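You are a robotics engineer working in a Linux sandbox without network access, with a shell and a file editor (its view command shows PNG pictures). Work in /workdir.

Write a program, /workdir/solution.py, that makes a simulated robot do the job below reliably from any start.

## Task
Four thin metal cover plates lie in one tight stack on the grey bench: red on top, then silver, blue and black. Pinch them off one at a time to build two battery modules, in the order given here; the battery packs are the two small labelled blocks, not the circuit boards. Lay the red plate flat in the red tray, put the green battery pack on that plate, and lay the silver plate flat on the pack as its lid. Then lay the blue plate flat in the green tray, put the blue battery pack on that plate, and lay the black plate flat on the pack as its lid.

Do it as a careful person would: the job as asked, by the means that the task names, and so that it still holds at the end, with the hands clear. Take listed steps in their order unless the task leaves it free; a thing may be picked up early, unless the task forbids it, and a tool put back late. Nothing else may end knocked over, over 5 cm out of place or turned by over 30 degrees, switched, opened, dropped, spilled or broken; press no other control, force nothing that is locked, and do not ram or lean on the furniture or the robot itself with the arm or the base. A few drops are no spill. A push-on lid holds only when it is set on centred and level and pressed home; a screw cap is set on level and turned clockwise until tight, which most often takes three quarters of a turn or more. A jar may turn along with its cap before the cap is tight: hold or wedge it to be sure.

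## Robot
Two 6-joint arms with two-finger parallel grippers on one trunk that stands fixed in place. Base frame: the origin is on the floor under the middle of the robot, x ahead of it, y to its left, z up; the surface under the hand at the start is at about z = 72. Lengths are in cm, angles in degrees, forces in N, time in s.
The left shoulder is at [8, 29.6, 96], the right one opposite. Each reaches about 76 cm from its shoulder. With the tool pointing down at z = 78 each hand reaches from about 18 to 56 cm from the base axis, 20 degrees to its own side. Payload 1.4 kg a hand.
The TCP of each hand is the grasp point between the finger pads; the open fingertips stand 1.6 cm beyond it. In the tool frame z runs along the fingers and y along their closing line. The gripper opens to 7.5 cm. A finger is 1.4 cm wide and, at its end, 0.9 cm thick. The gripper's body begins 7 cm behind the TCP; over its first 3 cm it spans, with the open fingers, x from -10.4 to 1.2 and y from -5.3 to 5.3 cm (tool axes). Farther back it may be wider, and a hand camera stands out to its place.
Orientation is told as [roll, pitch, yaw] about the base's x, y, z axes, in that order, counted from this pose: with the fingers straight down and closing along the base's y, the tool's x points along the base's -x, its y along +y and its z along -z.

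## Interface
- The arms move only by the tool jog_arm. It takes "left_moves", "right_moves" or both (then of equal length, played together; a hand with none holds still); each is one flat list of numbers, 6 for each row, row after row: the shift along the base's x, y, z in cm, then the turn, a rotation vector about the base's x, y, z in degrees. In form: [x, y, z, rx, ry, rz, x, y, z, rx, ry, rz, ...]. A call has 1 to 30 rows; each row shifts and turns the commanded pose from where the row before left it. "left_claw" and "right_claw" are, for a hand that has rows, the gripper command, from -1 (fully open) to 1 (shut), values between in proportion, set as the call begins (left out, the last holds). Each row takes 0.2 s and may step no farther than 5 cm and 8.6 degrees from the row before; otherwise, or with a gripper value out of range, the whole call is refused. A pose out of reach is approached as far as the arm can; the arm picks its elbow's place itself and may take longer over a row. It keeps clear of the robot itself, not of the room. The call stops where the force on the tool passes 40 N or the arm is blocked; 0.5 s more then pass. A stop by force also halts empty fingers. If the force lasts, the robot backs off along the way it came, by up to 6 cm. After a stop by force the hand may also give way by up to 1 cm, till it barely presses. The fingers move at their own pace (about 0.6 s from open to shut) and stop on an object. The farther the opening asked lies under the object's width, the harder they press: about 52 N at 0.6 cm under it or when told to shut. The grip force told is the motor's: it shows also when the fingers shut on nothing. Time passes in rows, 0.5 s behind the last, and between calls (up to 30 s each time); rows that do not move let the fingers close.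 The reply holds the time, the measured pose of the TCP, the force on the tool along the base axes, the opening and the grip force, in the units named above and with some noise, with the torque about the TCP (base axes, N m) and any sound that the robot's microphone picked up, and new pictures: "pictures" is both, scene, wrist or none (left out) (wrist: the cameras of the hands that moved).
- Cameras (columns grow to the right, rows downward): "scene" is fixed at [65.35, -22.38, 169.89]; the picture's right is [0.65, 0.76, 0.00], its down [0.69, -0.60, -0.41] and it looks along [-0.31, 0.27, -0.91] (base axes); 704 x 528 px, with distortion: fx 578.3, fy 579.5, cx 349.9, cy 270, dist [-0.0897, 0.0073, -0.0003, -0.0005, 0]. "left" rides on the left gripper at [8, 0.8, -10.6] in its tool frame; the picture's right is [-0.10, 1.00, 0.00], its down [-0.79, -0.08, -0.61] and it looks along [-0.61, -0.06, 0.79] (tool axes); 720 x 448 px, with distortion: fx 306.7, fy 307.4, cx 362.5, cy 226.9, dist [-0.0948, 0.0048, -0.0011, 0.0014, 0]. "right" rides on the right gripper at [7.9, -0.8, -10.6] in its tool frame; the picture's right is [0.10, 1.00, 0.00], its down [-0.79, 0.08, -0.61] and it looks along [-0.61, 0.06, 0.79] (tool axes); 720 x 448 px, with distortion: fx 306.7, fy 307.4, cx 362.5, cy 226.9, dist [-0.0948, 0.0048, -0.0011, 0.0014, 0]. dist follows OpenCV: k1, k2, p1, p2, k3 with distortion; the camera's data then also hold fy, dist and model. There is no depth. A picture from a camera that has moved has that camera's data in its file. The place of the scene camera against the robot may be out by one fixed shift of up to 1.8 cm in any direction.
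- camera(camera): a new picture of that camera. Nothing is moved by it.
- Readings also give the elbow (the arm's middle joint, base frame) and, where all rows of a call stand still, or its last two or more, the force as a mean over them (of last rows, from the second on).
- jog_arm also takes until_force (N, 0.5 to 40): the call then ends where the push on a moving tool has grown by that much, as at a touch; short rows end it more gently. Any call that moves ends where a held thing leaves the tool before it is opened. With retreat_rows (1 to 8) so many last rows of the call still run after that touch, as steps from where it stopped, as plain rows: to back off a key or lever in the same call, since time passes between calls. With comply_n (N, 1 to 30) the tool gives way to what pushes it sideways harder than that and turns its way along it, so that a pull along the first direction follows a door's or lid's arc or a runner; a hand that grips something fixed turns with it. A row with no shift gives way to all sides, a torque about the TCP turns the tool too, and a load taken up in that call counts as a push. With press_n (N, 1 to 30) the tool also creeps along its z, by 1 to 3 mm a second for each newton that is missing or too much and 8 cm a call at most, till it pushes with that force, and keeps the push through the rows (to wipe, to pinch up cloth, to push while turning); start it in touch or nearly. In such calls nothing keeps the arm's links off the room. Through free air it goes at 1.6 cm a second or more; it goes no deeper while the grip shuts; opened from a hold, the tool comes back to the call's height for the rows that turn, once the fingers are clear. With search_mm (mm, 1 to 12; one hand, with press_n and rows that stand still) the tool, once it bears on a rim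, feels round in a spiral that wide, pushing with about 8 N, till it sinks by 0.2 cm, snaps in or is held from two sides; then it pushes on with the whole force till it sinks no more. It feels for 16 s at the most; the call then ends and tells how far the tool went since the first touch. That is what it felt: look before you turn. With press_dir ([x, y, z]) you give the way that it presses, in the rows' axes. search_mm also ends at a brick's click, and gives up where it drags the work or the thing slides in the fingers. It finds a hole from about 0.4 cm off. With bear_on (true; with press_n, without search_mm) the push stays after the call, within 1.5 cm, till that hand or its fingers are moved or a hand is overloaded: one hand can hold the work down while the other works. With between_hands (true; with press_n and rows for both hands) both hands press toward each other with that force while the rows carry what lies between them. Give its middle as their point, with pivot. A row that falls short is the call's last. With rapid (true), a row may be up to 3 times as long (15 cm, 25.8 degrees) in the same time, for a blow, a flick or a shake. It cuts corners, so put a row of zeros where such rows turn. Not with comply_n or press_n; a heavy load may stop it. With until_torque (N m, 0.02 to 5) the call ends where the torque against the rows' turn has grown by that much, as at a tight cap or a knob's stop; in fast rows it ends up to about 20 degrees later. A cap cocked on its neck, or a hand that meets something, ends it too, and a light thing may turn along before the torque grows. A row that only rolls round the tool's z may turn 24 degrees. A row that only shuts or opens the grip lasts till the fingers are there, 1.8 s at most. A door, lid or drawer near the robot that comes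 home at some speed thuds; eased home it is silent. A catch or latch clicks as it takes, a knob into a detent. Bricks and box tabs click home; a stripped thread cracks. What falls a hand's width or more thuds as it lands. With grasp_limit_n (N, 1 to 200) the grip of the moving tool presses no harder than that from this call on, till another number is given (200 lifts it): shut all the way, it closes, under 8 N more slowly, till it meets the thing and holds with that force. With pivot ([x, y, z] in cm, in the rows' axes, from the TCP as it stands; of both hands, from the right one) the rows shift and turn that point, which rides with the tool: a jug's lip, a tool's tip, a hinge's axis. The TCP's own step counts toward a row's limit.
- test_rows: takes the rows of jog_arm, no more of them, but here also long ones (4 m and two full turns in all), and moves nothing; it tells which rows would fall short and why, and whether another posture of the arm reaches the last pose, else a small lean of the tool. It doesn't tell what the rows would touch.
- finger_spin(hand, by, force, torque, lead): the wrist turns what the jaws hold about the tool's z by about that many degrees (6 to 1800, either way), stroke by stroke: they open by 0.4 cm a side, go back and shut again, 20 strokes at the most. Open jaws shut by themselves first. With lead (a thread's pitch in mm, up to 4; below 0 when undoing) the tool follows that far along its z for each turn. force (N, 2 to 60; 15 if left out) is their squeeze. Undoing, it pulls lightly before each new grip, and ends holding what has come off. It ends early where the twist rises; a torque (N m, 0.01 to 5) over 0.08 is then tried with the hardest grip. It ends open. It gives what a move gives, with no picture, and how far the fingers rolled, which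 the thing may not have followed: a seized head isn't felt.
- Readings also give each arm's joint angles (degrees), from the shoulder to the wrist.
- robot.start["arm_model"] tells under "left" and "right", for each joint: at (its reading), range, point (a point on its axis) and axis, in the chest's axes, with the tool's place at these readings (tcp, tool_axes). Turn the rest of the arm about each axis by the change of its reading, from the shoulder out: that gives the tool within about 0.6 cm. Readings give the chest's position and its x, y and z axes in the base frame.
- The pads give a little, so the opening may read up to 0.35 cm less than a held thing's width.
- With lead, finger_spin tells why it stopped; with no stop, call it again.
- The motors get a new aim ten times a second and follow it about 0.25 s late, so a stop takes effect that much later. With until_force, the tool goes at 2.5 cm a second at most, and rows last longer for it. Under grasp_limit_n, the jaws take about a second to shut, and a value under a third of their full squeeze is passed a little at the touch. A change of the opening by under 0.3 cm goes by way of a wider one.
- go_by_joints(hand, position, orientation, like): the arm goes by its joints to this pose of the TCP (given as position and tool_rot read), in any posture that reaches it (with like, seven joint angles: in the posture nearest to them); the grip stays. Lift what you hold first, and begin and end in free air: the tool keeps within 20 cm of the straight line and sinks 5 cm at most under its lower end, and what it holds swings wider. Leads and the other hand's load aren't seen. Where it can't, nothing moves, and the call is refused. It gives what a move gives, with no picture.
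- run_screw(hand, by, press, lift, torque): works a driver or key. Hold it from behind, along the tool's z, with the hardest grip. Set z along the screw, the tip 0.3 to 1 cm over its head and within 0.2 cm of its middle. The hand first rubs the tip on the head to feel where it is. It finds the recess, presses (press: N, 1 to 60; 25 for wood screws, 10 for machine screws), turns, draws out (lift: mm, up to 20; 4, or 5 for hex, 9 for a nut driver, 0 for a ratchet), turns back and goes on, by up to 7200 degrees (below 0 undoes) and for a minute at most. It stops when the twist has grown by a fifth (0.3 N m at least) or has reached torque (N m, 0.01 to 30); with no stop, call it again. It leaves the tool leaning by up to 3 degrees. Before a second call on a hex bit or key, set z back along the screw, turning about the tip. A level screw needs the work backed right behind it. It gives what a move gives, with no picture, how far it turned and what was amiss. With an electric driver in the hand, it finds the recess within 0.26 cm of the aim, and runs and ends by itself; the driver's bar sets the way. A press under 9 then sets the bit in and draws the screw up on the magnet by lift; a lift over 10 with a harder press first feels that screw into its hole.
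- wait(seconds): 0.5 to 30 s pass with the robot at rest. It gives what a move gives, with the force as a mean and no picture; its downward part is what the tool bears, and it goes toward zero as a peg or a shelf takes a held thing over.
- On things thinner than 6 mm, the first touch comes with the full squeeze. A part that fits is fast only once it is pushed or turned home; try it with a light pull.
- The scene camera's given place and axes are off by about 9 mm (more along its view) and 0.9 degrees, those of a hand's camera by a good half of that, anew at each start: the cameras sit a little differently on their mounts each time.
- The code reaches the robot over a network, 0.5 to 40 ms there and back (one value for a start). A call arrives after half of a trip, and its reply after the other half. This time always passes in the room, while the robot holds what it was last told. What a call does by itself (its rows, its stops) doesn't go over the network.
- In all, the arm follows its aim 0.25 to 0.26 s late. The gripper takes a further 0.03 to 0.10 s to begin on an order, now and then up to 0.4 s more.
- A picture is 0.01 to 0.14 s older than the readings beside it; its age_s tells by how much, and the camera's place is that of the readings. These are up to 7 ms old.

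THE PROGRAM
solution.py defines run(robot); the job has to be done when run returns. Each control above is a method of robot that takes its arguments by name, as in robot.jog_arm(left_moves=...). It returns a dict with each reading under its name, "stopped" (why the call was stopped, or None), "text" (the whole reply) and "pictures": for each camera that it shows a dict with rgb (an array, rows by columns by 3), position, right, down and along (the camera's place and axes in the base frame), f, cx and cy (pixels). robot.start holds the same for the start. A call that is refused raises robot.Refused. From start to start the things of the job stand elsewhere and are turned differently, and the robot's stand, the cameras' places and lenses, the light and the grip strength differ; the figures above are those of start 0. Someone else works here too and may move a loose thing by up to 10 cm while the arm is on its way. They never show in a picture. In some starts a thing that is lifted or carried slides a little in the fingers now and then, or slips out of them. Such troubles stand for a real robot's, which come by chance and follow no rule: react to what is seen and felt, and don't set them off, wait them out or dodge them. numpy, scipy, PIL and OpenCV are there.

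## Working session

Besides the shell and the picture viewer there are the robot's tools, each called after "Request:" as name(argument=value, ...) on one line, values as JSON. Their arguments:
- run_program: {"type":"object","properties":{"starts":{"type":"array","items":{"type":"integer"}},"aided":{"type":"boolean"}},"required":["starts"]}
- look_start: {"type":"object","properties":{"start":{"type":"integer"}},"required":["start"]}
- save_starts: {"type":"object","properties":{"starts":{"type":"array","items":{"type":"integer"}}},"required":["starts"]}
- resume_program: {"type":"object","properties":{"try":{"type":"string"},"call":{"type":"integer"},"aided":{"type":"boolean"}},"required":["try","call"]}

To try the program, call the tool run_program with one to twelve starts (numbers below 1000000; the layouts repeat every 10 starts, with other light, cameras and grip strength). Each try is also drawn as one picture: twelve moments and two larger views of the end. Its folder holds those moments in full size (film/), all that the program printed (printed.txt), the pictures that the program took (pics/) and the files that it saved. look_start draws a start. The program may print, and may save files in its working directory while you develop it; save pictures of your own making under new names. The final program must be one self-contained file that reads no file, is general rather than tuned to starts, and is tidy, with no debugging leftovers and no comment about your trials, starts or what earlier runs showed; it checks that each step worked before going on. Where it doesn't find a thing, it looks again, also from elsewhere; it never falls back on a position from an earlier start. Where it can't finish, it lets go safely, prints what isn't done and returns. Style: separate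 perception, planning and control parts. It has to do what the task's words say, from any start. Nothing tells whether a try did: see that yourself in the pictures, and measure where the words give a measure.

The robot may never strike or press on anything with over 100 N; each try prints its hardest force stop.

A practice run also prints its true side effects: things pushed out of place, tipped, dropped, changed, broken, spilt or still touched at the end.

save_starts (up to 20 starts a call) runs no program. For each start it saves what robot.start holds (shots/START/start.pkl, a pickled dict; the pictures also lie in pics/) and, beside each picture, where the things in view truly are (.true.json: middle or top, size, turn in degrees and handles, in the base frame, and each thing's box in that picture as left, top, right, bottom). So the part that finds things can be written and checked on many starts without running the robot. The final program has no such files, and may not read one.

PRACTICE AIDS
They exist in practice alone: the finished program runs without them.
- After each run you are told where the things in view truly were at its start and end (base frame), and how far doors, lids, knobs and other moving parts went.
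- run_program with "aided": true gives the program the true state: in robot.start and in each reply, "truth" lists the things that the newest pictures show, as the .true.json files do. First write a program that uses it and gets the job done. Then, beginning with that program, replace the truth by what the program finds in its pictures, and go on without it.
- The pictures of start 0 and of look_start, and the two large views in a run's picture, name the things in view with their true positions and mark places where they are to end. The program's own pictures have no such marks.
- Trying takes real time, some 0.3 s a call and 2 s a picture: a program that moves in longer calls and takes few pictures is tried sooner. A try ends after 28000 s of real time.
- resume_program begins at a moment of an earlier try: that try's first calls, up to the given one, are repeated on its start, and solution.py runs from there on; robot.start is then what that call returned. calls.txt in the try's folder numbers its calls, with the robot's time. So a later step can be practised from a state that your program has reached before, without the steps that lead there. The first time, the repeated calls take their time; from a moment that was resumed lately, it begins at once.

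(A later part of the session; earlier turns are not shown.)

```bash
cd /workdir; cat src/50_world.py
```

```text
# ---------------------------------------------------------------------------
# Perception: what lies where
# ---------------------------------------------------------------------------

def area_around(points, margin):
    """The part of the bench within a margin of these points."""
    places = np.clip(np.reshape(points, (-1, 3))[:, :2], *BENCH_AREA.T)
    return np.clip([places.min(0) - margin, places.max(0) + margin], *BENCH_AREA.T).T


def overlap(first, second):
    return np.clip(first.T, *second.T).T


class Thing:
    """A tray, pack or plate. It can only lie on things of a lower layer, which were there before it."""

    def __init__(self, colour, shape, layer, stacked_on=()):
        self.colour, self.shape, self.layer, self.stacked_on = colour, shape, layer, stacked_on
        self.shapes, self.landmark, self.whereabouts = [shape], None, BENCH_AREA

    def __str__(self):
        return f"the {self.colour} {self.shape.name}"

    @property
    def known(self):
        return self.whereabouts is None

    @property
    def pose(self):
        """Its origin is the middle of its underside."""
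        return self.landmark.pose

    def taken_as(self, shape):
        """A stand-in for the thing lying another way up."""
        stand_in = copy(self)
        stand_in.shape = shape
        return stand_in

    def heights(self, points):
        """Height of its upper side over or under these points; that of the bench where it is not."""
        pose, (length, width, height) = self.pose, self.shape.size
        local = pose.inverse @ points
        climb = (height - local[..., 2]) / pose.R[2, 2]
        x, y, _ = np.moveaxis(local + climb[..., None] * pose.R[2], -1, 0)
        heights = np.where(box(x, y, length, width), points[..., 2] + climb, BENCH_Z)
        return np.where(box(x, y, *TRAY_INSIDE), BENCH_Z + TRAY_FLOOR, heights) if self.shape is TRAY else heights

    def lies_over(self, other):
        points = self.pose @ self.shape.footprint(-0.3, spacing=0.8)
        return self.layer > other.layer and (other.heights(points) > BENCH_Z).any()

    def walls_between(self, eye, points):
        """Corners of those walls of this tray that stand between the eye and all of the points."""
        walls = []
        for axis, sign in product((0, 1), (-1, 1)):
            beyond = sign * (self.pose.inverse @ [eye, *points])[:, axis] - TRAY_INSIDE[axis] / 2
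            if (beyond[0] * beyond[1:] < 0).all():
                wall = TRAY.body
                wall[:, axis] = sign * np.maximum(sign * wall[:, axis], TRAY_INSIDE[axis] / 2)
                walls.append(self.pose @ wall)
        return walls


def ground(points, things):
    """Height, at these points, of the bench and of these things on it."""
    return np.max([np.full(points.shape[:-1], BENCH_Z)] + [thing.heights(points) for thing in things], axis=0)


@dataclass
class Finding:
    """A pose that explains a picture, how well it does, and whether it takes a stack to lie beneath."""

    merit: float
    pose: Pose
    sighting: Sighting
    stacked: bool


class World:
    """The things of the job as last seen, and the ground that they make for one another."""

    FLAT = np.array([20.0, 20.0, 0.03, 0.2, 0.2, 60.0])
    TILTED = np.array([20.0, 20.0, 0.07, 8.0, 8.0, 60.0])
    NEARBY = np.array([0.4, 0.4, np.inf, np.inf, np.inf, 4.0])
    SLOPES = np.array(list(product(np.arange(-5, 6) * 0.15, repeat=2)))
    NUDGES = [Pose(attitude(heading) @ [1.3, 0, 0]).turned(turn)
              for heading, turn in product(range(0, 360, 60), (-10, 10))]

    def __init__(self, start):
        self.calibration = Calibration(start)
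        self.trays = {colour: Thing(colour, TRAY, 0) for colour in ("red", "green")}
        self.packs = {colour: Thing(colour, PACK, 1) for colour in ("green", "blue")}
        self.plates = {}
        for layer, colour in enumerate(("black", "blue", "silver", "red"), 2):
            self.plates[colour] = Thing(colour, PLATE, layer, list(self.plates.values()))
        self.things = [*self.trays.values(), *self.packs.values(), *self.plates.values()]

    @property
    def known(self):
        return [thing for thing in self.things if thing.known]

    def load(self, thing):
        """What lies on or in the thing."""
        return [other for other in self.known if other.lies_over(thing)]

    def plate_under(self, thing):
        """The topmost plate that the thing lies on, if any."""
        return max((plate for plate in self.plates.values() if plate.known and thing.lies_over(plate)),
                   key=lambda plate: plate.layer, default=None)

    def beneath(self, thing):
        """All that the thing could lie on."""
        return [other for other in self.known if other.layer < thing.layer]

    def around(self, thing):
        """All that stays where it is when the thing is cleared and moved."""
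        return [other for other in self.known if other is not thing and not (thing.known and other.lies_over(thing))]

    def neighbours(self, thing):
        """The packs and plates within a finger's room of the thing, and what lies on them, the topmost first."""
        points = thing.pose @ thing.shape.footprint(1.6)
        near = [other for other in self.around(thing)
                if other.shape is not TRAY and (other.heights(points) > BENCH_Z).any()]
        return sorted(set(near).union(*map(self.load, near)) - {thing}, key=lambda other: -other.layer)

    def is_borne(self, thing, pose, play):
        """Whether the thing, at this pose, keeps out of the ground and has something under its upper half."""
        inner, outer = (pose @ thing.shape.footprint(margin) for margin in (-0.6, 0.3))
        upper = outer[outer[:, 2] > pose.p[2] - 0.05]
        gaps = [(points[:, 2] - ground(points, self.beneath(thing))).min() for points in (inner, upper)]
        return gaps[0] > -play and gaps[1] < play

    def rest(self, thing, pose, margin=-0.3):
        """How the thing comes to lie on the ground, with its middle and heading as in this pose."""
        points, slope = pose @ thing.shape.footprint(margin), np.zeros(2)
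        under, grid = ground(points, self.beneath(thing)), (points - pose.p) @ attitude(pose.yaw)
        for scale in (1, 0.2, 0.04):
            slopes = slope + scale * self.SLOPES
            heights = (under - slopes @ grid[:, :2].T).max(1)
            best = np.argmin(heights + 0.15 * np.linalg.norm(slopes, axis=1))
            slope = slopes[best]
        pitch, roll = np.degrees(np.arctan([slope[0], slope[1] / np.hypot(1, slope[0])]))
        return Pose([*pose.p[:2], heights[best]], attitude(pose.yaw, pitch, roll))

    def firm_spots(self, thing, pose):
        """Points of the thing's top, in its axes, on which a finger can press without tipping it.
        Its height tells whether its very edge is borne."""
        margin = min((-0.3, 0.2), key=lambda margin: abs(self.rest(thing, pose, margin).p[2] - pose.p[2]))
        grid = thing.shape.footprint(margin)
        points = self.rest(thing, pose, margin) @ grid
        gaps = points[:, 2] - ground(points, self.beneath(thing))
        hull = cv2.convexHull(grid[gaps < gaps.min() + 0.08, :2].astype(np.float32))
        firm = [cv2.pointPolygonTest(hull, (x, y), True) > 0.45 for x, y, _ in grid]
        return grid[firm] + [0, 0, thing.shape.size[2]]

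    def in_place(self, thing, under):
        """Whether the thing lies flat within a tray, or flat and square on another thing."""
        offset = under.pose.inverse @ thing.pose
        if under.shape is TRAY:
            x, y, _ = (offset @ ring(thing.shape.size[0], thing.shape.size[1] + 1.8, 0.05, 0)).T
            placed, height = box(x, y, *TRAY_INSIDE).all(), TRAY_FLOOR
        else:
            placed = np.linalg.norm(offset.p[:2]) < 0.7 and abs(wrapped(offset.yaw, 180)) < 8
            height = under.shape.size[2]
        return placed and offset.tilt < 3 and abs(offset.p[2] - height) < 0.17 and thing.shape is not PACK_ON_SIDE

    def leeway(self, thing, pose, nearby):
        """Covariance of a pose in which the thing lies flat, or leans with its lowest corner on the ground."""
        if pose.tilt < 3:
            return np.diag(np.minimum(self.FLAT, nearby)) ** 2
        transfer = twist_axes(pose.R.T) @ twist_transfer(pose.p - thing.shape.lowest_corner(pose))
        return transfer @ np.diag(np.minimum(self.TILTED, nearby)) ** 2 @ transfer.T

    def put(self, thing, pose, nearby=NEARBY):
        """Takes the thing to be about at this pose."""
        thing.landmark = self.calibration.include(Landmark(pose, self.leeway(thing, pose, nearby)))
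        thing.whereabouts = None

    def stack_up(self, plates, pose):
        """Takes the plates to lie on one another on the bench, square beneath this pose."""
        for level, plate in enumerate(plates):
            self.put(plate, Pose.level(*pose.p[:2], BENCH_Z + level * PLATE.size[2], pose.yaw))

    def lift(self, thing):
        """Takes the thing off the ground; wherever it comes down, it is on top, and a pack may tumble."""
        self.stack_up([plate for plate in thing.stacked_on if plate.known and thing.lies_over(plate)], thing.pose)
        thing.whereabouts = area_around(thing.pose.p, 8)
        thing.landmark, thing.stacked_on = None, ()
        thing.layer = 1 + max(other.layer for other in self.things)
        thing.shapes = [PACK, PACK_ON_SIDE] if thing.shape is PACK else thing.shapes

    def unblocked(self, view, thing, pose):
        """The view without what may hide the thing at this pose."""
        solids = [other.pose @ other.shape.body for other in self.known if other.layer > thing.layer]
        if thing.shape is not TRAY and thing.shape.lowest_corner(pose)[2] < BENCH_Z + 0.9:
            uphill = pose.p - 9 * pose.R[:, 2]
            solids += [wall for tray in self.trays.values() if tray.known and tray.pose.distance(pose) < 18
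                       for wall in tray.walls_between(view.pose.p, [pose.p, uphill])]
        return view.behind(solids, 2)

    def track(self, view, thing, demands=((2, 0.66), (5, 0.75))):
        """Fits the thing where it is expected; tells whether it is there, or None if that is out of view."""
        clear = self.unblocked(view, thing, thing.pose)
        if share_in_view(clear, thing.shape, thing.pose) < 0.3:
            return None
        doubt = self.calibration.doubt(view, thing.landmark)
        for sigmas, least_support in demands:
            seen = fit_outline(clear, thing.shape, thing.colour, thing.pose, doubt, sigmas)
            if seen and seen.support > least_support and seen.surprise < 25:
                self.calibration.add(view, thing.landmark, seen)
                return True
        return False

    def fit(self, view, thing, guess, stacked):
        """Fits the thing as it could lie, on the ground or on its stack, while it looks as in the guess."""
        ray = guess.p - view.pose.p
        height = BENCH_Z + PLATE.size[2] * len(thing.stacked_on) if stacked else self.rest(thing, guess).p[2]
        start = guess.shifted(ray * (height - guess.p[2]) / ray[2])
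        start = start if stacked else self.rest(thing, start)
        doubt = view.doubt_at(start) + self.leeway(thing, start, 1.5 * self.NEARBY)
        seen = fit_outline(self.unblocked(view, thing, start), thing.shape, thing.colour, start, doubt)
        if seen is None or seen.visible < 0.45:
            return None
        tilted = start.tilt >= 3
        pose = seen.pose if tilted else Pose(seen.pose.p, start.R).turned(seen.pose.yaw - start.yaw)
        pose = pose.raised(thing.shape.lowest_corner(start)[2] - thing.shape.lowest_corner(pose)[2])
        if not stacked and not self.is_borne(thing, pose, play=0.6 if tilted else 0.15):
            return None
        for other in self.plates.values():
            alike = {other.colour, thing.colour} == set(GREYS)
            if alike and other.known and other.pose.distance(pose) < 2 and not self.load(other):
                return None
        return Finding(seen.support * seen.visible ** 0.3 + 0.05 * stacked - 0.06 * tilted, pose, seen, stacked)

    def best_fit(self, view, thing, guesses):
        ways = product(guesses, thing.shape.turns, {False, bool(thing.stacked_on)})
        findings = [self.fit(view, thing, guess.turned(turn), stacked) for guess, turn, stacked in ways]
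        return max(filter(None, findings), key=lambda finding: finding.merit, default=None)

    def likeliest(self, view, thing, area):
        """The best finding, within an area of the view, of the thing lying flat or leaning."""
        levels = BENCH_Z + np.array([0.0] if thing.shape is TRAY else [0.3, 1.4, 2.6])
        scored = [found for level in levels for found in search(view, thing.shape, thing.colour, level, area, 3)]
        guesses = [pose for _, pose in sorted(scored, key=lambda found: -found[0])]
        best = self.best_fit(view, thing, guesses)
        if thing.shape is TRAY or best and best.merit > 0.8 and best.pose.tilt < 3:
            return best
        return self.best_fit(view, thing, guesses + [guess @ nudge for guess in guesses[:3] for nudge in self.NUDGES])

    def seek(self, view, thing, area):
        """Searches an area of the view for the thing, any way up that it may be; tells whether it is found."""
        for shape in thing.shapes:
            best = self.likeliest(view, thing.taken_as(shape), area)
            if best and best.merit > (0.72 if thing.known else 0.68 if shape is PACK_ON_SIDE else 0.62):
                thing.shape = shape
                self.relocate(thing, best)
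                self.calibration.add(view, thing.landmark, best.sighting)
                return True
        return False

    def relocate(self, thing, finding):
        """Puts the thing where it was found: a tray with its contents, a plate with its stack."""
        pose = finding.pose
        if thing.shape is TRAY and thing.landmark:
            move = pose.turned(180 * round((thing.pose.yaw - pose.yaw) / 180)) @ thing.pose.inverse
            for other in self.load(thing):
                self.put(other, move @ other.pose)
        if finding.stacked and not all(plate.known and plate.pose.distance(pose) < 2.5 for plate in thing.stacked_on):
            self.stack_up(thing.stacked_on, pose)
        self.put(thing, pose, nearby=np.inf)

    def update(self, view, thing):
        """Tells whether the thing may be hidden, or shows: where it was, around there, or faintly where it was."""
        return (self.track(view, thing) is not False or self.seek(view, thing, area_around(thing.pose.p, 13))
                or self.track(view, thing, demands=[(2, 0.42)]))

    def review(self, view, thing):
        """Looks for the packs and plates next to a thing, which it may have shifted, and under it."""
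        near = [other for other in self.around(thing)
                if other.shape is not TRAY and other.pose.distance(thing.pose) < 10]
        for other in sorted(near, key=lambda other: -other.layer):
            above = [plate for plate in self.known if other in plate.stacked_on]
            tracked = self.track(view, other)
            if (tracked is False or above and not tracked) and self.seek(view, other, area_around(other.pose.p, 7)):
                for plate in above:
                    if plate.pose.distance(other.pose) > 1:
                        plate.stacked_on = ()
                        self.put(plate, self.rest(plate, plate.pose))

    def watch_trays(self, view, hand):
        """Updates the trays near the hand; one that should be in plain view but is not has to be found anew."""
        for tray in self.trays.values():
            if tray.known and tray.pose.distance(hand) < 24 and self.track(view, tray) is False:
                in_plain_view = share_in_view(view, TRAY, tray.pose) > 0.6
                if not self.seek(view, tray, area_around(tray.pose.p, 13)) and in_plain_view:
                    tray.whereabouts = area_around(tray.pose.p, 11)
                    raise Setback(f"{tray} is not where it was")

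    def face_shows(self, view, plate):
        """Whether what is in view of the plate's face has its colour."""
        colours = view.colours(view.project(plate.pose @ plate.shape.footprint(-0.4))[None])[0]
        colours = colours[np.isfinite(colours[:, 0])]
        return len(colours) < 10 or np.mean(purity(colours, plate.colour) > 1) > 0.3

    def clutter(self, view):
        """A test of whether the view shows, at points of the bench, anything but it and the known things."""
        clear = view.behind([thing.pose @ thing.shape.body for thing in self.known], 5)

        def cluttered(points):
            pixels = view.project(points * [1, 1, 0] + [0, 0, BENCH_Z])[None]
            if np.isnan(view.colours(pixels)).any() or points[:, 0].min() < BENCH_AREA[0, 0] + 3:
                return True
            colours = clear.colours(pixels)[0]
            colours = np.vstack([colours[np.isfinite(colours[:, 0])], np.ones(3)])
            usual = np.median(colours, axis=0).clip(0.65)
            foreign = (np.abs(colours - usual).max(1) > 0.3) | (purity(colours, "silver") < 1)
            return foreign.sum() > 0.015 * len(points)

        return cluttered
```

```bash
cd /workdir; cat src/60_planning.py src/70_control.py
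```

```text
# ---------------------------------------------------------------------------
# Planning
# ---------------------------------------------------------------------------

@dataclass
class Grip:
    """A way to take a thing across its width: the hand, in the thing's axes, as it closes and as it holds."""

    closing: Pose
    holding: Pose
    shallow: bool
    risk: float
    side: str = None
    strain: float = 0.0
    spin: float = 0.0

    @property
    def cost(self):
        return self.risk + self.strain


class Planner:
    """Chooses grips, places, viewpoints and routes that the arms reach without strain."""

    RELAY_COST = 9.0
    CLEARANCES = (0.0, 0.35, 0.8)
    TIPPING = Pose([0, 0, 0.8], attitude(0, 0, 45))
    FINGER_SECTIONS = ((0.0, -0.4, 0.3, 0.55), (0.9, -0.9, 1.1, 0.8), (2.2, -1.0, 1.4, 1.0), (3.6, -1.1, 1.8, 1.3))
    HAND_CORNERS = np.array([[x, y, z] for (x, z), y in product(((10.4, 8.6), (-10.5, 10.0)), (-4.0, 4.0))])

    def __init__(self, world):
        self.world, self.models = world, world.calibration.models
        self.tried = defaultdict(list)

    def strain(self, side, hand):
        """How near this pose is to the ends of the arm's reach (infinite beyond), and the wrist's spin."""
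        model = self.models[side]
        joints = model.joints_for(hand)
        if joints is None or not 29 < joints[2] < 150:
            return np.inf, 0.0
        if (joints < model.chain.limits[:, 0] + 4).any() or (joints > model.chain.limits[:, 1] - 4).any():
            return np.inf, 0.0
        return (max(0, 50 - joints[2]) / 18) ** 2 + (max(0, abs(joints[5]) - 95) / 20) ** 2, joints[5]

    def column_strain(self, side, hand):
        """The same for coming down to this pose from above."""
        strain, spin = self.strain(side, hand)
        return (strain if np.isinf(strain) else max(strain, self.strain(side, hand.raised(6))[0])), spin

    def has_room(self, hands, gaps, obstacles, margin=0.0):
        """Whether the hand clears the obstacles at each pose, while its fingers move between two gaps."""
        fingers = np.array([[x, sign * y, z] for z, back, front, thickness in self.FINGER_SECTIONS
                            for x in np.linspace(back - margin, front + margin, 6) for sign in (-1, 1)
                            for y in np.linspace(gaps[0] / 2, gaps[1] / 2 + thickness + margin, 7)])
        points = np.array([hand @ fingers for hand in hands])
        lowest = np.array([(hand @ self.HAND_CORNERS)[:, 2].min() for hand in hands])
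        return (points[..., 2] > ground(points, obstacles) - 0.05).all(1) & (lowest > BENCH_Z + 3.5)

    def repeats(self, thing, side, hand):
        """How often the hand has been about there, in the thing's axes, in vain."""
        return sum(other_side == side and other.distance(hand) < 0.5 and abs(wrapped(other.yaw - hand.yaw)) < 20
                   for other_side, other in self.tried[thing])

    @staticmethod
    def plate_grips(shape, plain):
        """Grips on a plate's edges, each finger reaching just beneath its face or well beyond it."""
        _, width, thickness = shape.size
        reaches = (PINCH_DEPTH, 0.4, 0.65)
        depths = zip(reaches, reaches) if plain else product(reaches, repeat=2)
        places, leans = ((0,), (0, 7, 14)) if plain else (np.arange(-4, 5) * 0.8, (0, 7, 14, -12, 24, -24))
        for (right, left), along, lean in product(depths, places, leans):
            shallow = min(right, left) == PINCH_DEPTH
            if not shallow or 0 <= lean <= 14 and abs(along) < 3:
                roll = np.degrees((right - left) / width)
                tips = Pose([along, 0, thickness - (right + left) / 2], attitude(0, lean, roll))
                hand = tips @ Pose([TIP_EDGE * np.sign(lean), 0, 0])
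                askew = np.array([lean / 6, along / 1.2, roll / 3] if shallow else [lean / 16, along / 2.4, roll / 5])
                yield Grip(hand, hand, shallow, askew @ askew + 0.65 - min(right, left))

    @staticmethod
    def pack_grips(shape, plain):
        """Grips on a pack's sides; a rolled hand reaches farther, and the pack turns to its fingers."""
        places, rolls = ((0,), (0,)) if plain else ((0, 1.5, -1.5), (0, 7, -7, 14, -14, 19, -19))
        for depth, along, lean, roll in product((1.6, 1.1), places, (0, 8, 16, 24, 31), rolls):
            tips = [along + 0.8 * np.tan(np.radians(lean)), 0, shape.size[2] - depth + lean / 150]
            holding = Pose(tips, attitude(0, lean))
            closing = holding.raised(2.0 * np.sin(np.radians(abs(roll)))) @ Pose(R=attitude(0, 0, roll))
            askew = np.array([lean / 20, along / 1.2, roll / 8, (1.6 - depth) / 0.4])
            if depth > 1.5 or abs(roll) < 10:
                yield Grip(closing, holding, False, askew @ askew)

    def grips(self, thing, pose, plain=False):
        """The grips, or just the plain ones, with which the arms can take the thing there, the easiest first."""
        shape, obstacles, grips = thing.shape, self.world.around(thing), []
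        can_feel = pose.tilt < 12 and len(self.world.firm_spots(thing, pose)) > 0
        ways = [replace(grip, closing=turn @ grip.closing, holding=turn @ grip.holding)
                for grip in (self.plate_grips if shape is PLATE else self.pack_grips)(shape, plain)
                for turn in (Pose(), Pose().turned(180)) if can_feel or not grip.shallow]
        deepest = [(pose @ grip.closing).raised(-0.25 if shape is PLATE and not grip.shallow else 0) for grip in ways]
        fitting, *roomy = (self.has_room(deepest, (shape.size[1] - 0.6, shape.opening), obstacles, margin)
                           for margin in self.CLEARANCES)
        tightness = 1.6 * np.logical_not(roomy).sum(0)
        for (grip, tight), side in product(compress(zip(ways, tightness), fitting), SIDES):
            strain, spin = self.column_strain(side, pose @ grip.closing)
            if np.isfinite(strain):
                risk = grip.risk + tight + 3 * (grip.shallow and pose.tilt > 1)
                strain += 0 if plain else self.repeats(thing, side, grip.closing) * (1 if grip.shallow else 2)
                grips.append(replace(grip, risk=risk, side=side, strain=strain, spin=spin))
        return sorted(grips, key=lambda grip: grip.cost)

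    def touches(self, plate, grip):
        """For each finger, where its tip is in the hand, and the hand, in the plate's axes, as it alone touches."""
        spots, closing = self.world.firm_spots(plate, plate.pose), grip.closing
        lean = np.degrees(np.arcsin(closing.R[2, 0]))
        across = attitude(closing.yaw)[:, 1]
        if not len(spots):
            raise Setback(f"{plate} would tip at a touch")
        touches = []
        for sign in (-1, 1):
            spot = spots[np.linalg.norm(spots - closing.p - 1.3 * sign * across, axis=1).argmin()]
            half = np.clip((PLATE.opening / 2 + sign * spot @ across) / 2, 0.8, 2.2)
            tip = np.array([-TIP_EDGE * np.sign(round(lean)), sign * half, 0])
            touches.append((tip, Pose(spot, attitude(closing.yaw, lean, -2.5 * sign)) @ Pose(-tip)))
        return touches

    def facing(self, grip, goal):
        """The cost of bringing a held thing to the goal the easier way round, and the goal turned that way."""
        options = []
        for turned in (goal, Pose(goal.p, attitude(180) @ goal.R)):
            strain, spin = self.column_strain(grip.side, turned @ grip.holding)
            options.append((strain + abs(spin - grip.spin) / 200, turned))
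        return min(options, key=lambda option: option[0])

    def transfer(self, grips, goal, limit=np.inf):
        """The cost, under a limit, of the best of these grips for bringing a thing to the goal, and that grip."""
        best, tried = (limit, None), set()
        for grip in grips:
            key = grip.side, grip.holding.p.tobytes(), grip.holding.R.tobytes()
            if grip.cost < best[0] and key not in tried:
                tried.add(key)
                cost = grip.cost + self.facing(grip, goal)[0]
                best = (cost, grip) if cost < best[0] else best
        return best

    def module_place(self, tray, parts):
        """The pose in the tray at which the parts, each given with its grips, are stacked most easily."""
        places = [((along / 4) ** 2 + (across / 1.8) ** 2 + (0.8 if yaw % 90 else 0),
                   tray.pose @ Pose.level(along, across, TRAY_FLOOR, yaw))
                  for along, across, yaw in product((0, 2, -2, 4.3, -4.3), (0, 1.4, -1.4), range(0, 180, 15))]
        plate, best, lowest = parts[0][0], None, 8 * self.RELAY_COST
        for cost, place in sorted(places, key=lambda option: option[0]):
            if cost >= lowest:
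                break
            room = np.vstack([place @ PLATE.footprint(0.8), place @ ring(2.0, PLATE.opening + 2.2, 0.05, 0.0)])
            if np.abs(ground(room, self.world.around(plate)) - place.p[2]).max() > 0.15:
                continue
            goal = place
            for thing, grips in parts:
                direct, grip = self.transfer(grips, goal, min(self.RELAY_COST, lowest - cost))
                cost += direct
                if grip is None and cost < lowest:
                    cost += self.transfer(self.grips(thing, goal, plain=True), goal, lowest - cost)[0]
                goal = goal.raised(thing.shape.size[2])
            if cost < lowest:
                best, lowest = place, cost
        return best

    def spare_place(self, view, thing, grips, near, onward=None):
        """A bare spot of the bench, and a grip for it, from which an arm can bring the thing on to a goal.
        A pack on its side is to be set down there beyond its tipping point."""
        cluttered, surroundings = self.world.clutter(view), self.world.known
        margin, posture = (5.0, self.TIPPING) if thing.shape is PACK_ON_SIDE else (2.0, Pose())
        points = [np.array([x, y, BENCH_Z]) for x, y in product(range(27, 58, 3), range(-42, 43, 3))]
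        best, lowest = (None, None), np.inf
        for point, yaw in product(sorted(points, key=lambda point: np.linalg.norm(point - near)), (0, 45, 90, 135)):
            spot, detour = Pose(point, attitude(yaw)), np.linalg.norm(point - near) / 10
            if detour >= lowest:
                break
            room = spot @ thing.shape.footprint(margin)
            if (ground(room, surroundings) > BENCH_Z).any() or cluttered(room):
                continue
            cost, grip = self.transfer(grips, spot @ posture, min(lowest - detour, 3 * self.RELAY_COST))
            if grip:
                cost += self.transfer(self.grips(thing.taken_as(thing.shapes[0]), spot, plain=True), onward or spot)[0]
            if grip and detour + cost < lowest:
                best, lowest = (spot @ posture, grip), detour + cost
        return best

    def slides(self, thing):
        """Costs and halfway and end poses of the straight ways along which the thing slides, never uphill."""
        least = 6 if self.tried[thing] else 1.5
        for heading in range(0, 360, 20):
            way, stations = attitude(heading)[:, 0], [self.world.rest(thing, thing.pose)]
            for distance in np.arange(0.5, 12.1, 0.5):
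                stations.append(self.world.rest(thing, stations[-1].shifted(way / 2)))
                if stations[-1].p[2] > min(station.p[2] for station in stations) + 0.06:
                    break
                if distance in (2, 3, 4, 5.5, 7.5, 9.5, 12):
                    yield max(distance, 2 * least - distance) / 4, stations[len(stations) // 2], stations[-2]

    def rubbing_hand(self, thing, halfway, end):
        """The cost, the arm and its fingertips' pose, in the thing's axes, that best slide the thing to the end."""
        pose, (length, width, height) = thing.pose, thing.shape.size
        way = (end.p - pose.p) / end.distance(pose)
        lead = (way @ pose.R - 10 * pose.R[2])[:2] * (1 if thing.shape is PLATE else -1)
        ideal = np.r_[lead / np.abs(lead / [length / 2 - 1.3, width / 2 - 1.3]).max(), height]
        firm = self.world.firm_spots(thing, pose)
        spots = [ideal, np.array([0, 0, height]), ideal * [1, -1, 1], ideal * [-1, 1, 1]]
        options = []
        for spot, lean, yaw in product(spots, (0, 15, 30), range(0, 360, 30)):
            spot = firm[np.linalg.norm(firm - spot, axis=1).argmin()] if len(firm) else spot
            hands = [Pose(station @ spot, attitude(yaw, lean)) for station in (pose, halfway, end)]
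            options.append((np.linalg.norm(spot - ideal) / 3 + lean / 15, hands))
        best, others = (np.inf, None, None), [other for other in self.world.known if other is not thing]
        for cost, hands in sorted(options, key=lambda option: option[0]):
            if cost < best[0] and self.has_room([hand.raised(0.4) for hand in hands], (0, 0.6), others, 0.5).all():
                for side in SIDES:
                    offset = pose.inverse @ hands[0]
                    strain = max(self.column_strain(side, hand)[0] for hand in hands[::2])
                    total = cost + strain + 2 * self.repeats(thing, side, offset)
                    best = (total, side, offset) if total < best[0] else best
        return best

    def drawback(self, thing, end, shunned):
        """What speaks against sliding the thing to this end: staying near a shunned pose, or else a poor grip."""
        if shunned:
            gain = end.distance(shunned) - thing.pose.distance(shunned)
            return 2 * max(0, 4 - gain) if gain > 1 else np.inf
        return min((grip.risk + grip.strain / 3 for grip in self.grips(thing, end, plain=True)), default=np.inf)

    def drag(self, view, thing, shunned):
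        """The arm, its fingertips' pose on the thing, and the end of the thing's best slide."""
        cluttered, best, lowest = self.world.clutter(view), None, 30
        for cost, halfway, end in sorted(self.slides(thing), key=lambda slide: slide[0]):
            if cost < lowest and not any(cluttered(pose @ thing.shape.footprint(0.8)) for pose in (halfway, end)):
                cost += self.drawback(thing, end, shunned)
                effort, side, offset = self.rubbing_hand(thing, halfway, end) if cost < lowest else (np.inf, None, None)
                if cost + effort < lowest:
                    best, lowest = (side, offset, end), cost + effort
        return best

    def heading(self, side, point):
        """The yaw at which the arm reaches straight out to this point."""
        x, y, _ = point - self.models[side].shoulder.p
        return np.degrees(np.arctan2(y, x))

    def viewpoint(self, side, point, height, turn=0.0, lean=0.0):
        """A pose at that height, turned and leaning about as asked, from which the camera sees the point."""
        for ahead, extra, swing in product((0, 4, 8, 12, 18, 24), (0, 15), (0, 20, -20, 45, -45, 90, -90)):
            level = Pose.level(*point[:2], BENCH_Z + height, self.heading(side, point) + turn + swing)
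            hand = level @ Pose([4 - ahead, 0, 0], attitude(0, lean + extra))
            if self.strain(side, hand)[0] < 1.5:
                return hand
        return None

    def sweep(self, area):
        """Arms and poses from which the hands' cameras see an area bit by bit, its middle first."""
        xs, ys = (np.linspace(low, high, 2 * int((high - low) / step) + 3)[1::2]
                  for (low, high), step in zip(area, (10, 18)))
        points = sorted(product(xs, ys), key=lambda point: np.linalg.norm(point - area.mean(1)))
        for turn, (x, y) in product((0, 70), points):
            side = "left" if y > 0 else "right"
            hand = self.viewpoint(side, np.array([x, y, BENCH_Z]), 13, turn * np.sign(y))
            if hand:
                yield side, hand

    def standoff(self, side, hand, sideways):
        """A pose a little beyond this one, and so far to the side, from which the camera sees under a load."""
        options = [hand.shifted(attitude(hand.yaw) @ [beyond, part * sideways, 0])
                   for part, beyond in product((1, 0.5, 0), (2.5, 1.2, 0))]
        return next((pose for pose in options if self.strain(side, pose)[0] < 3), hand)

    def route(self, side, start, end, shunned=()):
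        """Joint angles along an even way between two postures, bowed away from some points if it can be."""
        model, shares = self.models[side], np.linspace(0, 1, 13)
        plain = np.linspace(start, end, len(shares))
        hands = [model.hand(joints) for joints in plain]
        heights = np.linspace(hands[0].p[2], hands[-1].p[2], len(shares))
        chord = hands[-1].p - hands[0].p
        best, lowest, least_bend = plain, np.inf, min(42, start[2], end[2]) - 2
        for bow in (0, 0.1, -0.1, 0.2, -0.2, 0.3, -0.3):
            bowed = [Pose([*(hand.p[:2] + bow * np.sin(np.pi * share) * chord[1::-1] * [1, -1]), height], hand.R)
                     for hand, share, height in zip(hands, shares, heights)][1:-1]
            nearness = sum(max(0, 9 - hand.distance(Pose(point))) ** 2 for hand, point in product(bowed, shunned))
            if nearness + 40 * abs(bow) < lowest:
                path = [model.joints_for(hand) for hand in bowed]
                if all(joints is not None and least_bend < joints[2] < 153 for joints in path):
                    best, lowest = [start, *path, end], nearness + 40 * abs(bow)
        return best


# ---------------------------------------------------------------------------
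# Control
# ---------------------------------------------------------------------------

class Arm:
    """Moves one hand to true poses, aiming each joint beyond its goal by what friction holds it back."""

    FRICTION = np.array([0.25, 0.65, 0.45, 0.3, 0.2, 0.2])
    GIVE = 0.05
    OBSTRUCTED = 0.7
    SHOULDER = np.array([0.0, 1.0, 0.0, 0.0, 0.0, 0.0])

    def __init__(self, robot, model):
        self.robot, self.model, self.chain, self.side = robot, model, model.chain, model.chain.side
        self.read(robot.start)
        self.aim, self.adrift = self.joints, True
        self.lag, self.lag_joints, self.landings = np.zeros(6), np.zeros(6), 0

    def read(self, reading):
        self.reading = reading
        self.joints = self.chain.read_joints(reading)
        self.opening = reading[self.side + "_opening"]
        self.squeeze = reading[self.side + "_grasp_force"]

    def tool_at(self, joints):
        return self.chain.forward(joints)[0] @ Chain.TOOL_IN_HAND

    @property
    def hand(self):
        return self.model.hand(self.joints)

    @property
    def holds(self):
        return self.squeeze > 4 and self.opening > 1.5

    def joints_for(self, hand):
        joints = self.model.joints_for(hand)
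        if joints is None or (joints < self.chain.limits[:, 0]).any() or (joints > self.chain.limits[:, 1]).any():
            raise Setback(f"a pose is out of the {self.side} arm's reach")
        return joints

    def jog(self, rows, **options):
        """Plays rows; tells what was amiss, if anything."""
        try:
            self.read(self.robot.jog_arm(**{self.side + "_moves": np.ravel(rows).tolist()}, **options))
        except self.robot.Refused as refusal:
            return str(refusal)
        return self.reading["stopped"] or "out of reach" in self.reading["text"] and "out of reach"

    def send(self, aims, **options):
        """Commands these joint angles one after the other."""
        rows = []
        for aim in aims:
            step = self.tool_at(self.aim).step_to(self.tool_at(aim))
            count = int(max(np.linalg.norm(step[:3]) / 4.8, np.linalg.norm(step[3:]) / 8.3)) + 1
            rows += [step / count] * count
            self.aim = aim
        for first in range(0, len(rows), 30):
            held = self.holds
            fault = self.jog(rows[first:first + 30], **options)
            if fault:
                self.aim, self.adrift = self.joints, True
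                raise Setback(f"the {self.side} arm stopped: {fault}")
            if held and not self.holds and not options:
                raise Setback(f"the {self.side} hand lost its load")

    def anchor(self):
        """Sets the robot's commanded pose outright, which is not known at the start and after a stop."""
        hand = self.chain.forward(self.aim)[0]
        yaw, pitch, roll = Rotation.from_matrix(hand.R).as_euler("ZYX", degrees=True)
        with suppress(self.robot.Refused):
            self.read(self.robot.go_by_joints(hand=self.side, position=self.tool_at(self.aim).p.tolist(),
                                              orientation=[roll, pitch, yaw], like=np.insert(self.aim, 2, 0).tolist()))
            self.adrift = bool(self.reading["stopped"])

    def aims_along(self, path, speed):
        """Aims that ease along a path of joint angles at up to that many cm, or twice the degrees, a row."""
        tools = [self.tool_at(joints) for joints in path]
        steps = np.array([before.step_to(after) for before, after in zip(tools, tools[1:])])
        efforts = np.max([np.linalg.norm(steps[:, :3], axis=1), np.linalg.norm(steps[:, 3:], axis=1) / 2.2,
                          np.abs(np.diff(path, axis=0)).max(1) / 2], axis=0)
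        marks = np.r_[0, np.cumsum(efforts + 1e-6)]
        shares = (1 - np.cos(np.linspace(0, np.pi, int(1.57 * marks[-1] / speed) + 4))) / 2
        joints = np.transpose([np.interp(shares * marks[-1], marks, angles) for angles in np.transpose(path)])
        senses = np.clip(np.diff(joints, axis=0) / np.diff(shares)[:, None] / 0.6, -1, 1)
        return list(joints[1:] + self.FRICTION * senses)

    def follow(self, path):
        """Swings along a path of joint angles; the straighter the elbow gets, the longer it takes to settle."""
        aims = self.aims_along(path, speed=4.5)
        self.send(aims + aims[-1:] * int(np.interp(min(joints[2] for joints in path), (30, 55), (12, 1))))

    def line(self, start, goal):
        """Joint angles along the straight line between two poses."""
        step = start.step_to(goal)
        return [self.joints_for(Pose(start.p + share * step[:3], rotation(share * step[3:]) @ start.R))
                for share in np.linspace(0, 1, 6)]

    def slide(self, *goals):
        """Goes through poses along straight lines, the last at a gentler pace."""
        aims = []
        for start, goal in zip((self.hand, *goals), goals):
            aims += self.aims_along(self.line(start, goal), speed=1.2 if goal is goals[-1] else 2.5)
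        self.send(aims + aims[-1:])

    def hop(self, goal):
        """Rises 2 cm over a pose and comes down on it, always alike, so that the joints lag alike."""
        joints = self.joints_for(goal)
        rise = self.joints_for(goal.raised(2)) - joints
        if not self.landings or np.abs(joints - self.lag_joints).max() > 8:
            self.lag, self.landings = -self.FRICTION * np.clip(rise / 0.6, -1, 1), 0
        self.lag_joints = joints
        low = joints + self.lag
        top = low + rise - 1.2 * self.SHOULDER
        clear = self.aim + rise / 2 - 1.2 * self.SHOULDER
        descent = [low + share * rise for share in (0.75, 0.5, 0.25, 0, 0, 0)]
        self.send([clear, top, top, *descent, low - 0.65 * self.lag])
        return joints - self.joints

    def land(self, goal, higher, lower):
        """Hops onto a pose, learning the lag, until the hand rests no more than so much higher or lower.
        It gives up where something seems to hold the hand up."""
        held_up = 0
        for _ in range(20):
            shortfall = self.hop(goal)
            self.landings += 1
            self.lag = self.lag + shortfall * max(1 / self.landings, 0.25)
            height = self.hand.p[2] - goal.p[2]
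            if -lower < height < higher and self.hand.distance(goal) < 0.28:
                return
            held_up = held_up + 1 if height > higher else 0
            if held_up > 4 or height > self.OBSTRUCTED:
                break
        self.landings = 0
        raise Setback(f"the {self.side} hand does not settle")

    def feel_down(self):
        """Lowers the hand, by the shoulder alone, until something bears it; tells how far the arm gives."""
        step = 0.55 * self.SHOULDER / abs(self.chain.forward(self.joints)[1][2, 1])
        for _ in range(4):
            before = self.hand
            self.send([self.aim + step] * 2)
            if self.hand.p[2] > before.p[2] - 0.15:
                return self.GIVE * (self.aim - self.joints - self.FRICTION) @ self.SHOULDER
        raise Setback(f"the {self.side} hand felt nothing beneath it")

    def rub(self, shift):
        """Moves the hand by this shift, aiming farther by what it will lag, while the shoulder bears down."""
        goal = self.hand.shifted(shift * (1 + 0.5 / np.linalg.norm(shift)))
        aims = self.aims_along(self.line(self.hand, goal), speed=0.6)
        self.send([aim + 0.9 * self.SHOULDER for aim in aims + aims[-1:]])

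    def relax(self):
        """Takes the push off the shoulder."""
        self.send([self.aim + self.SHOULDER * (self.joints - self.aim - 0.3)] * 2)

    def lift(self, height):
        """Rises from a touch, at first by the shoulder alone so as to drag nothing along."""
        goal = self.hand.raised(height)
        self.send([self.aim + self.SHOULDER * (self.joints - self.aim - angle) for angle in (0.5, 1.0, 1.5)])
        self.slide(goal)

    def set_opening(self, opening):
        claw = float(np.clip(1 - 2 * opening / FULL_OPENING, -1, 1))
        self.send([self.aim], **{self.side + "_claw": claw})
```

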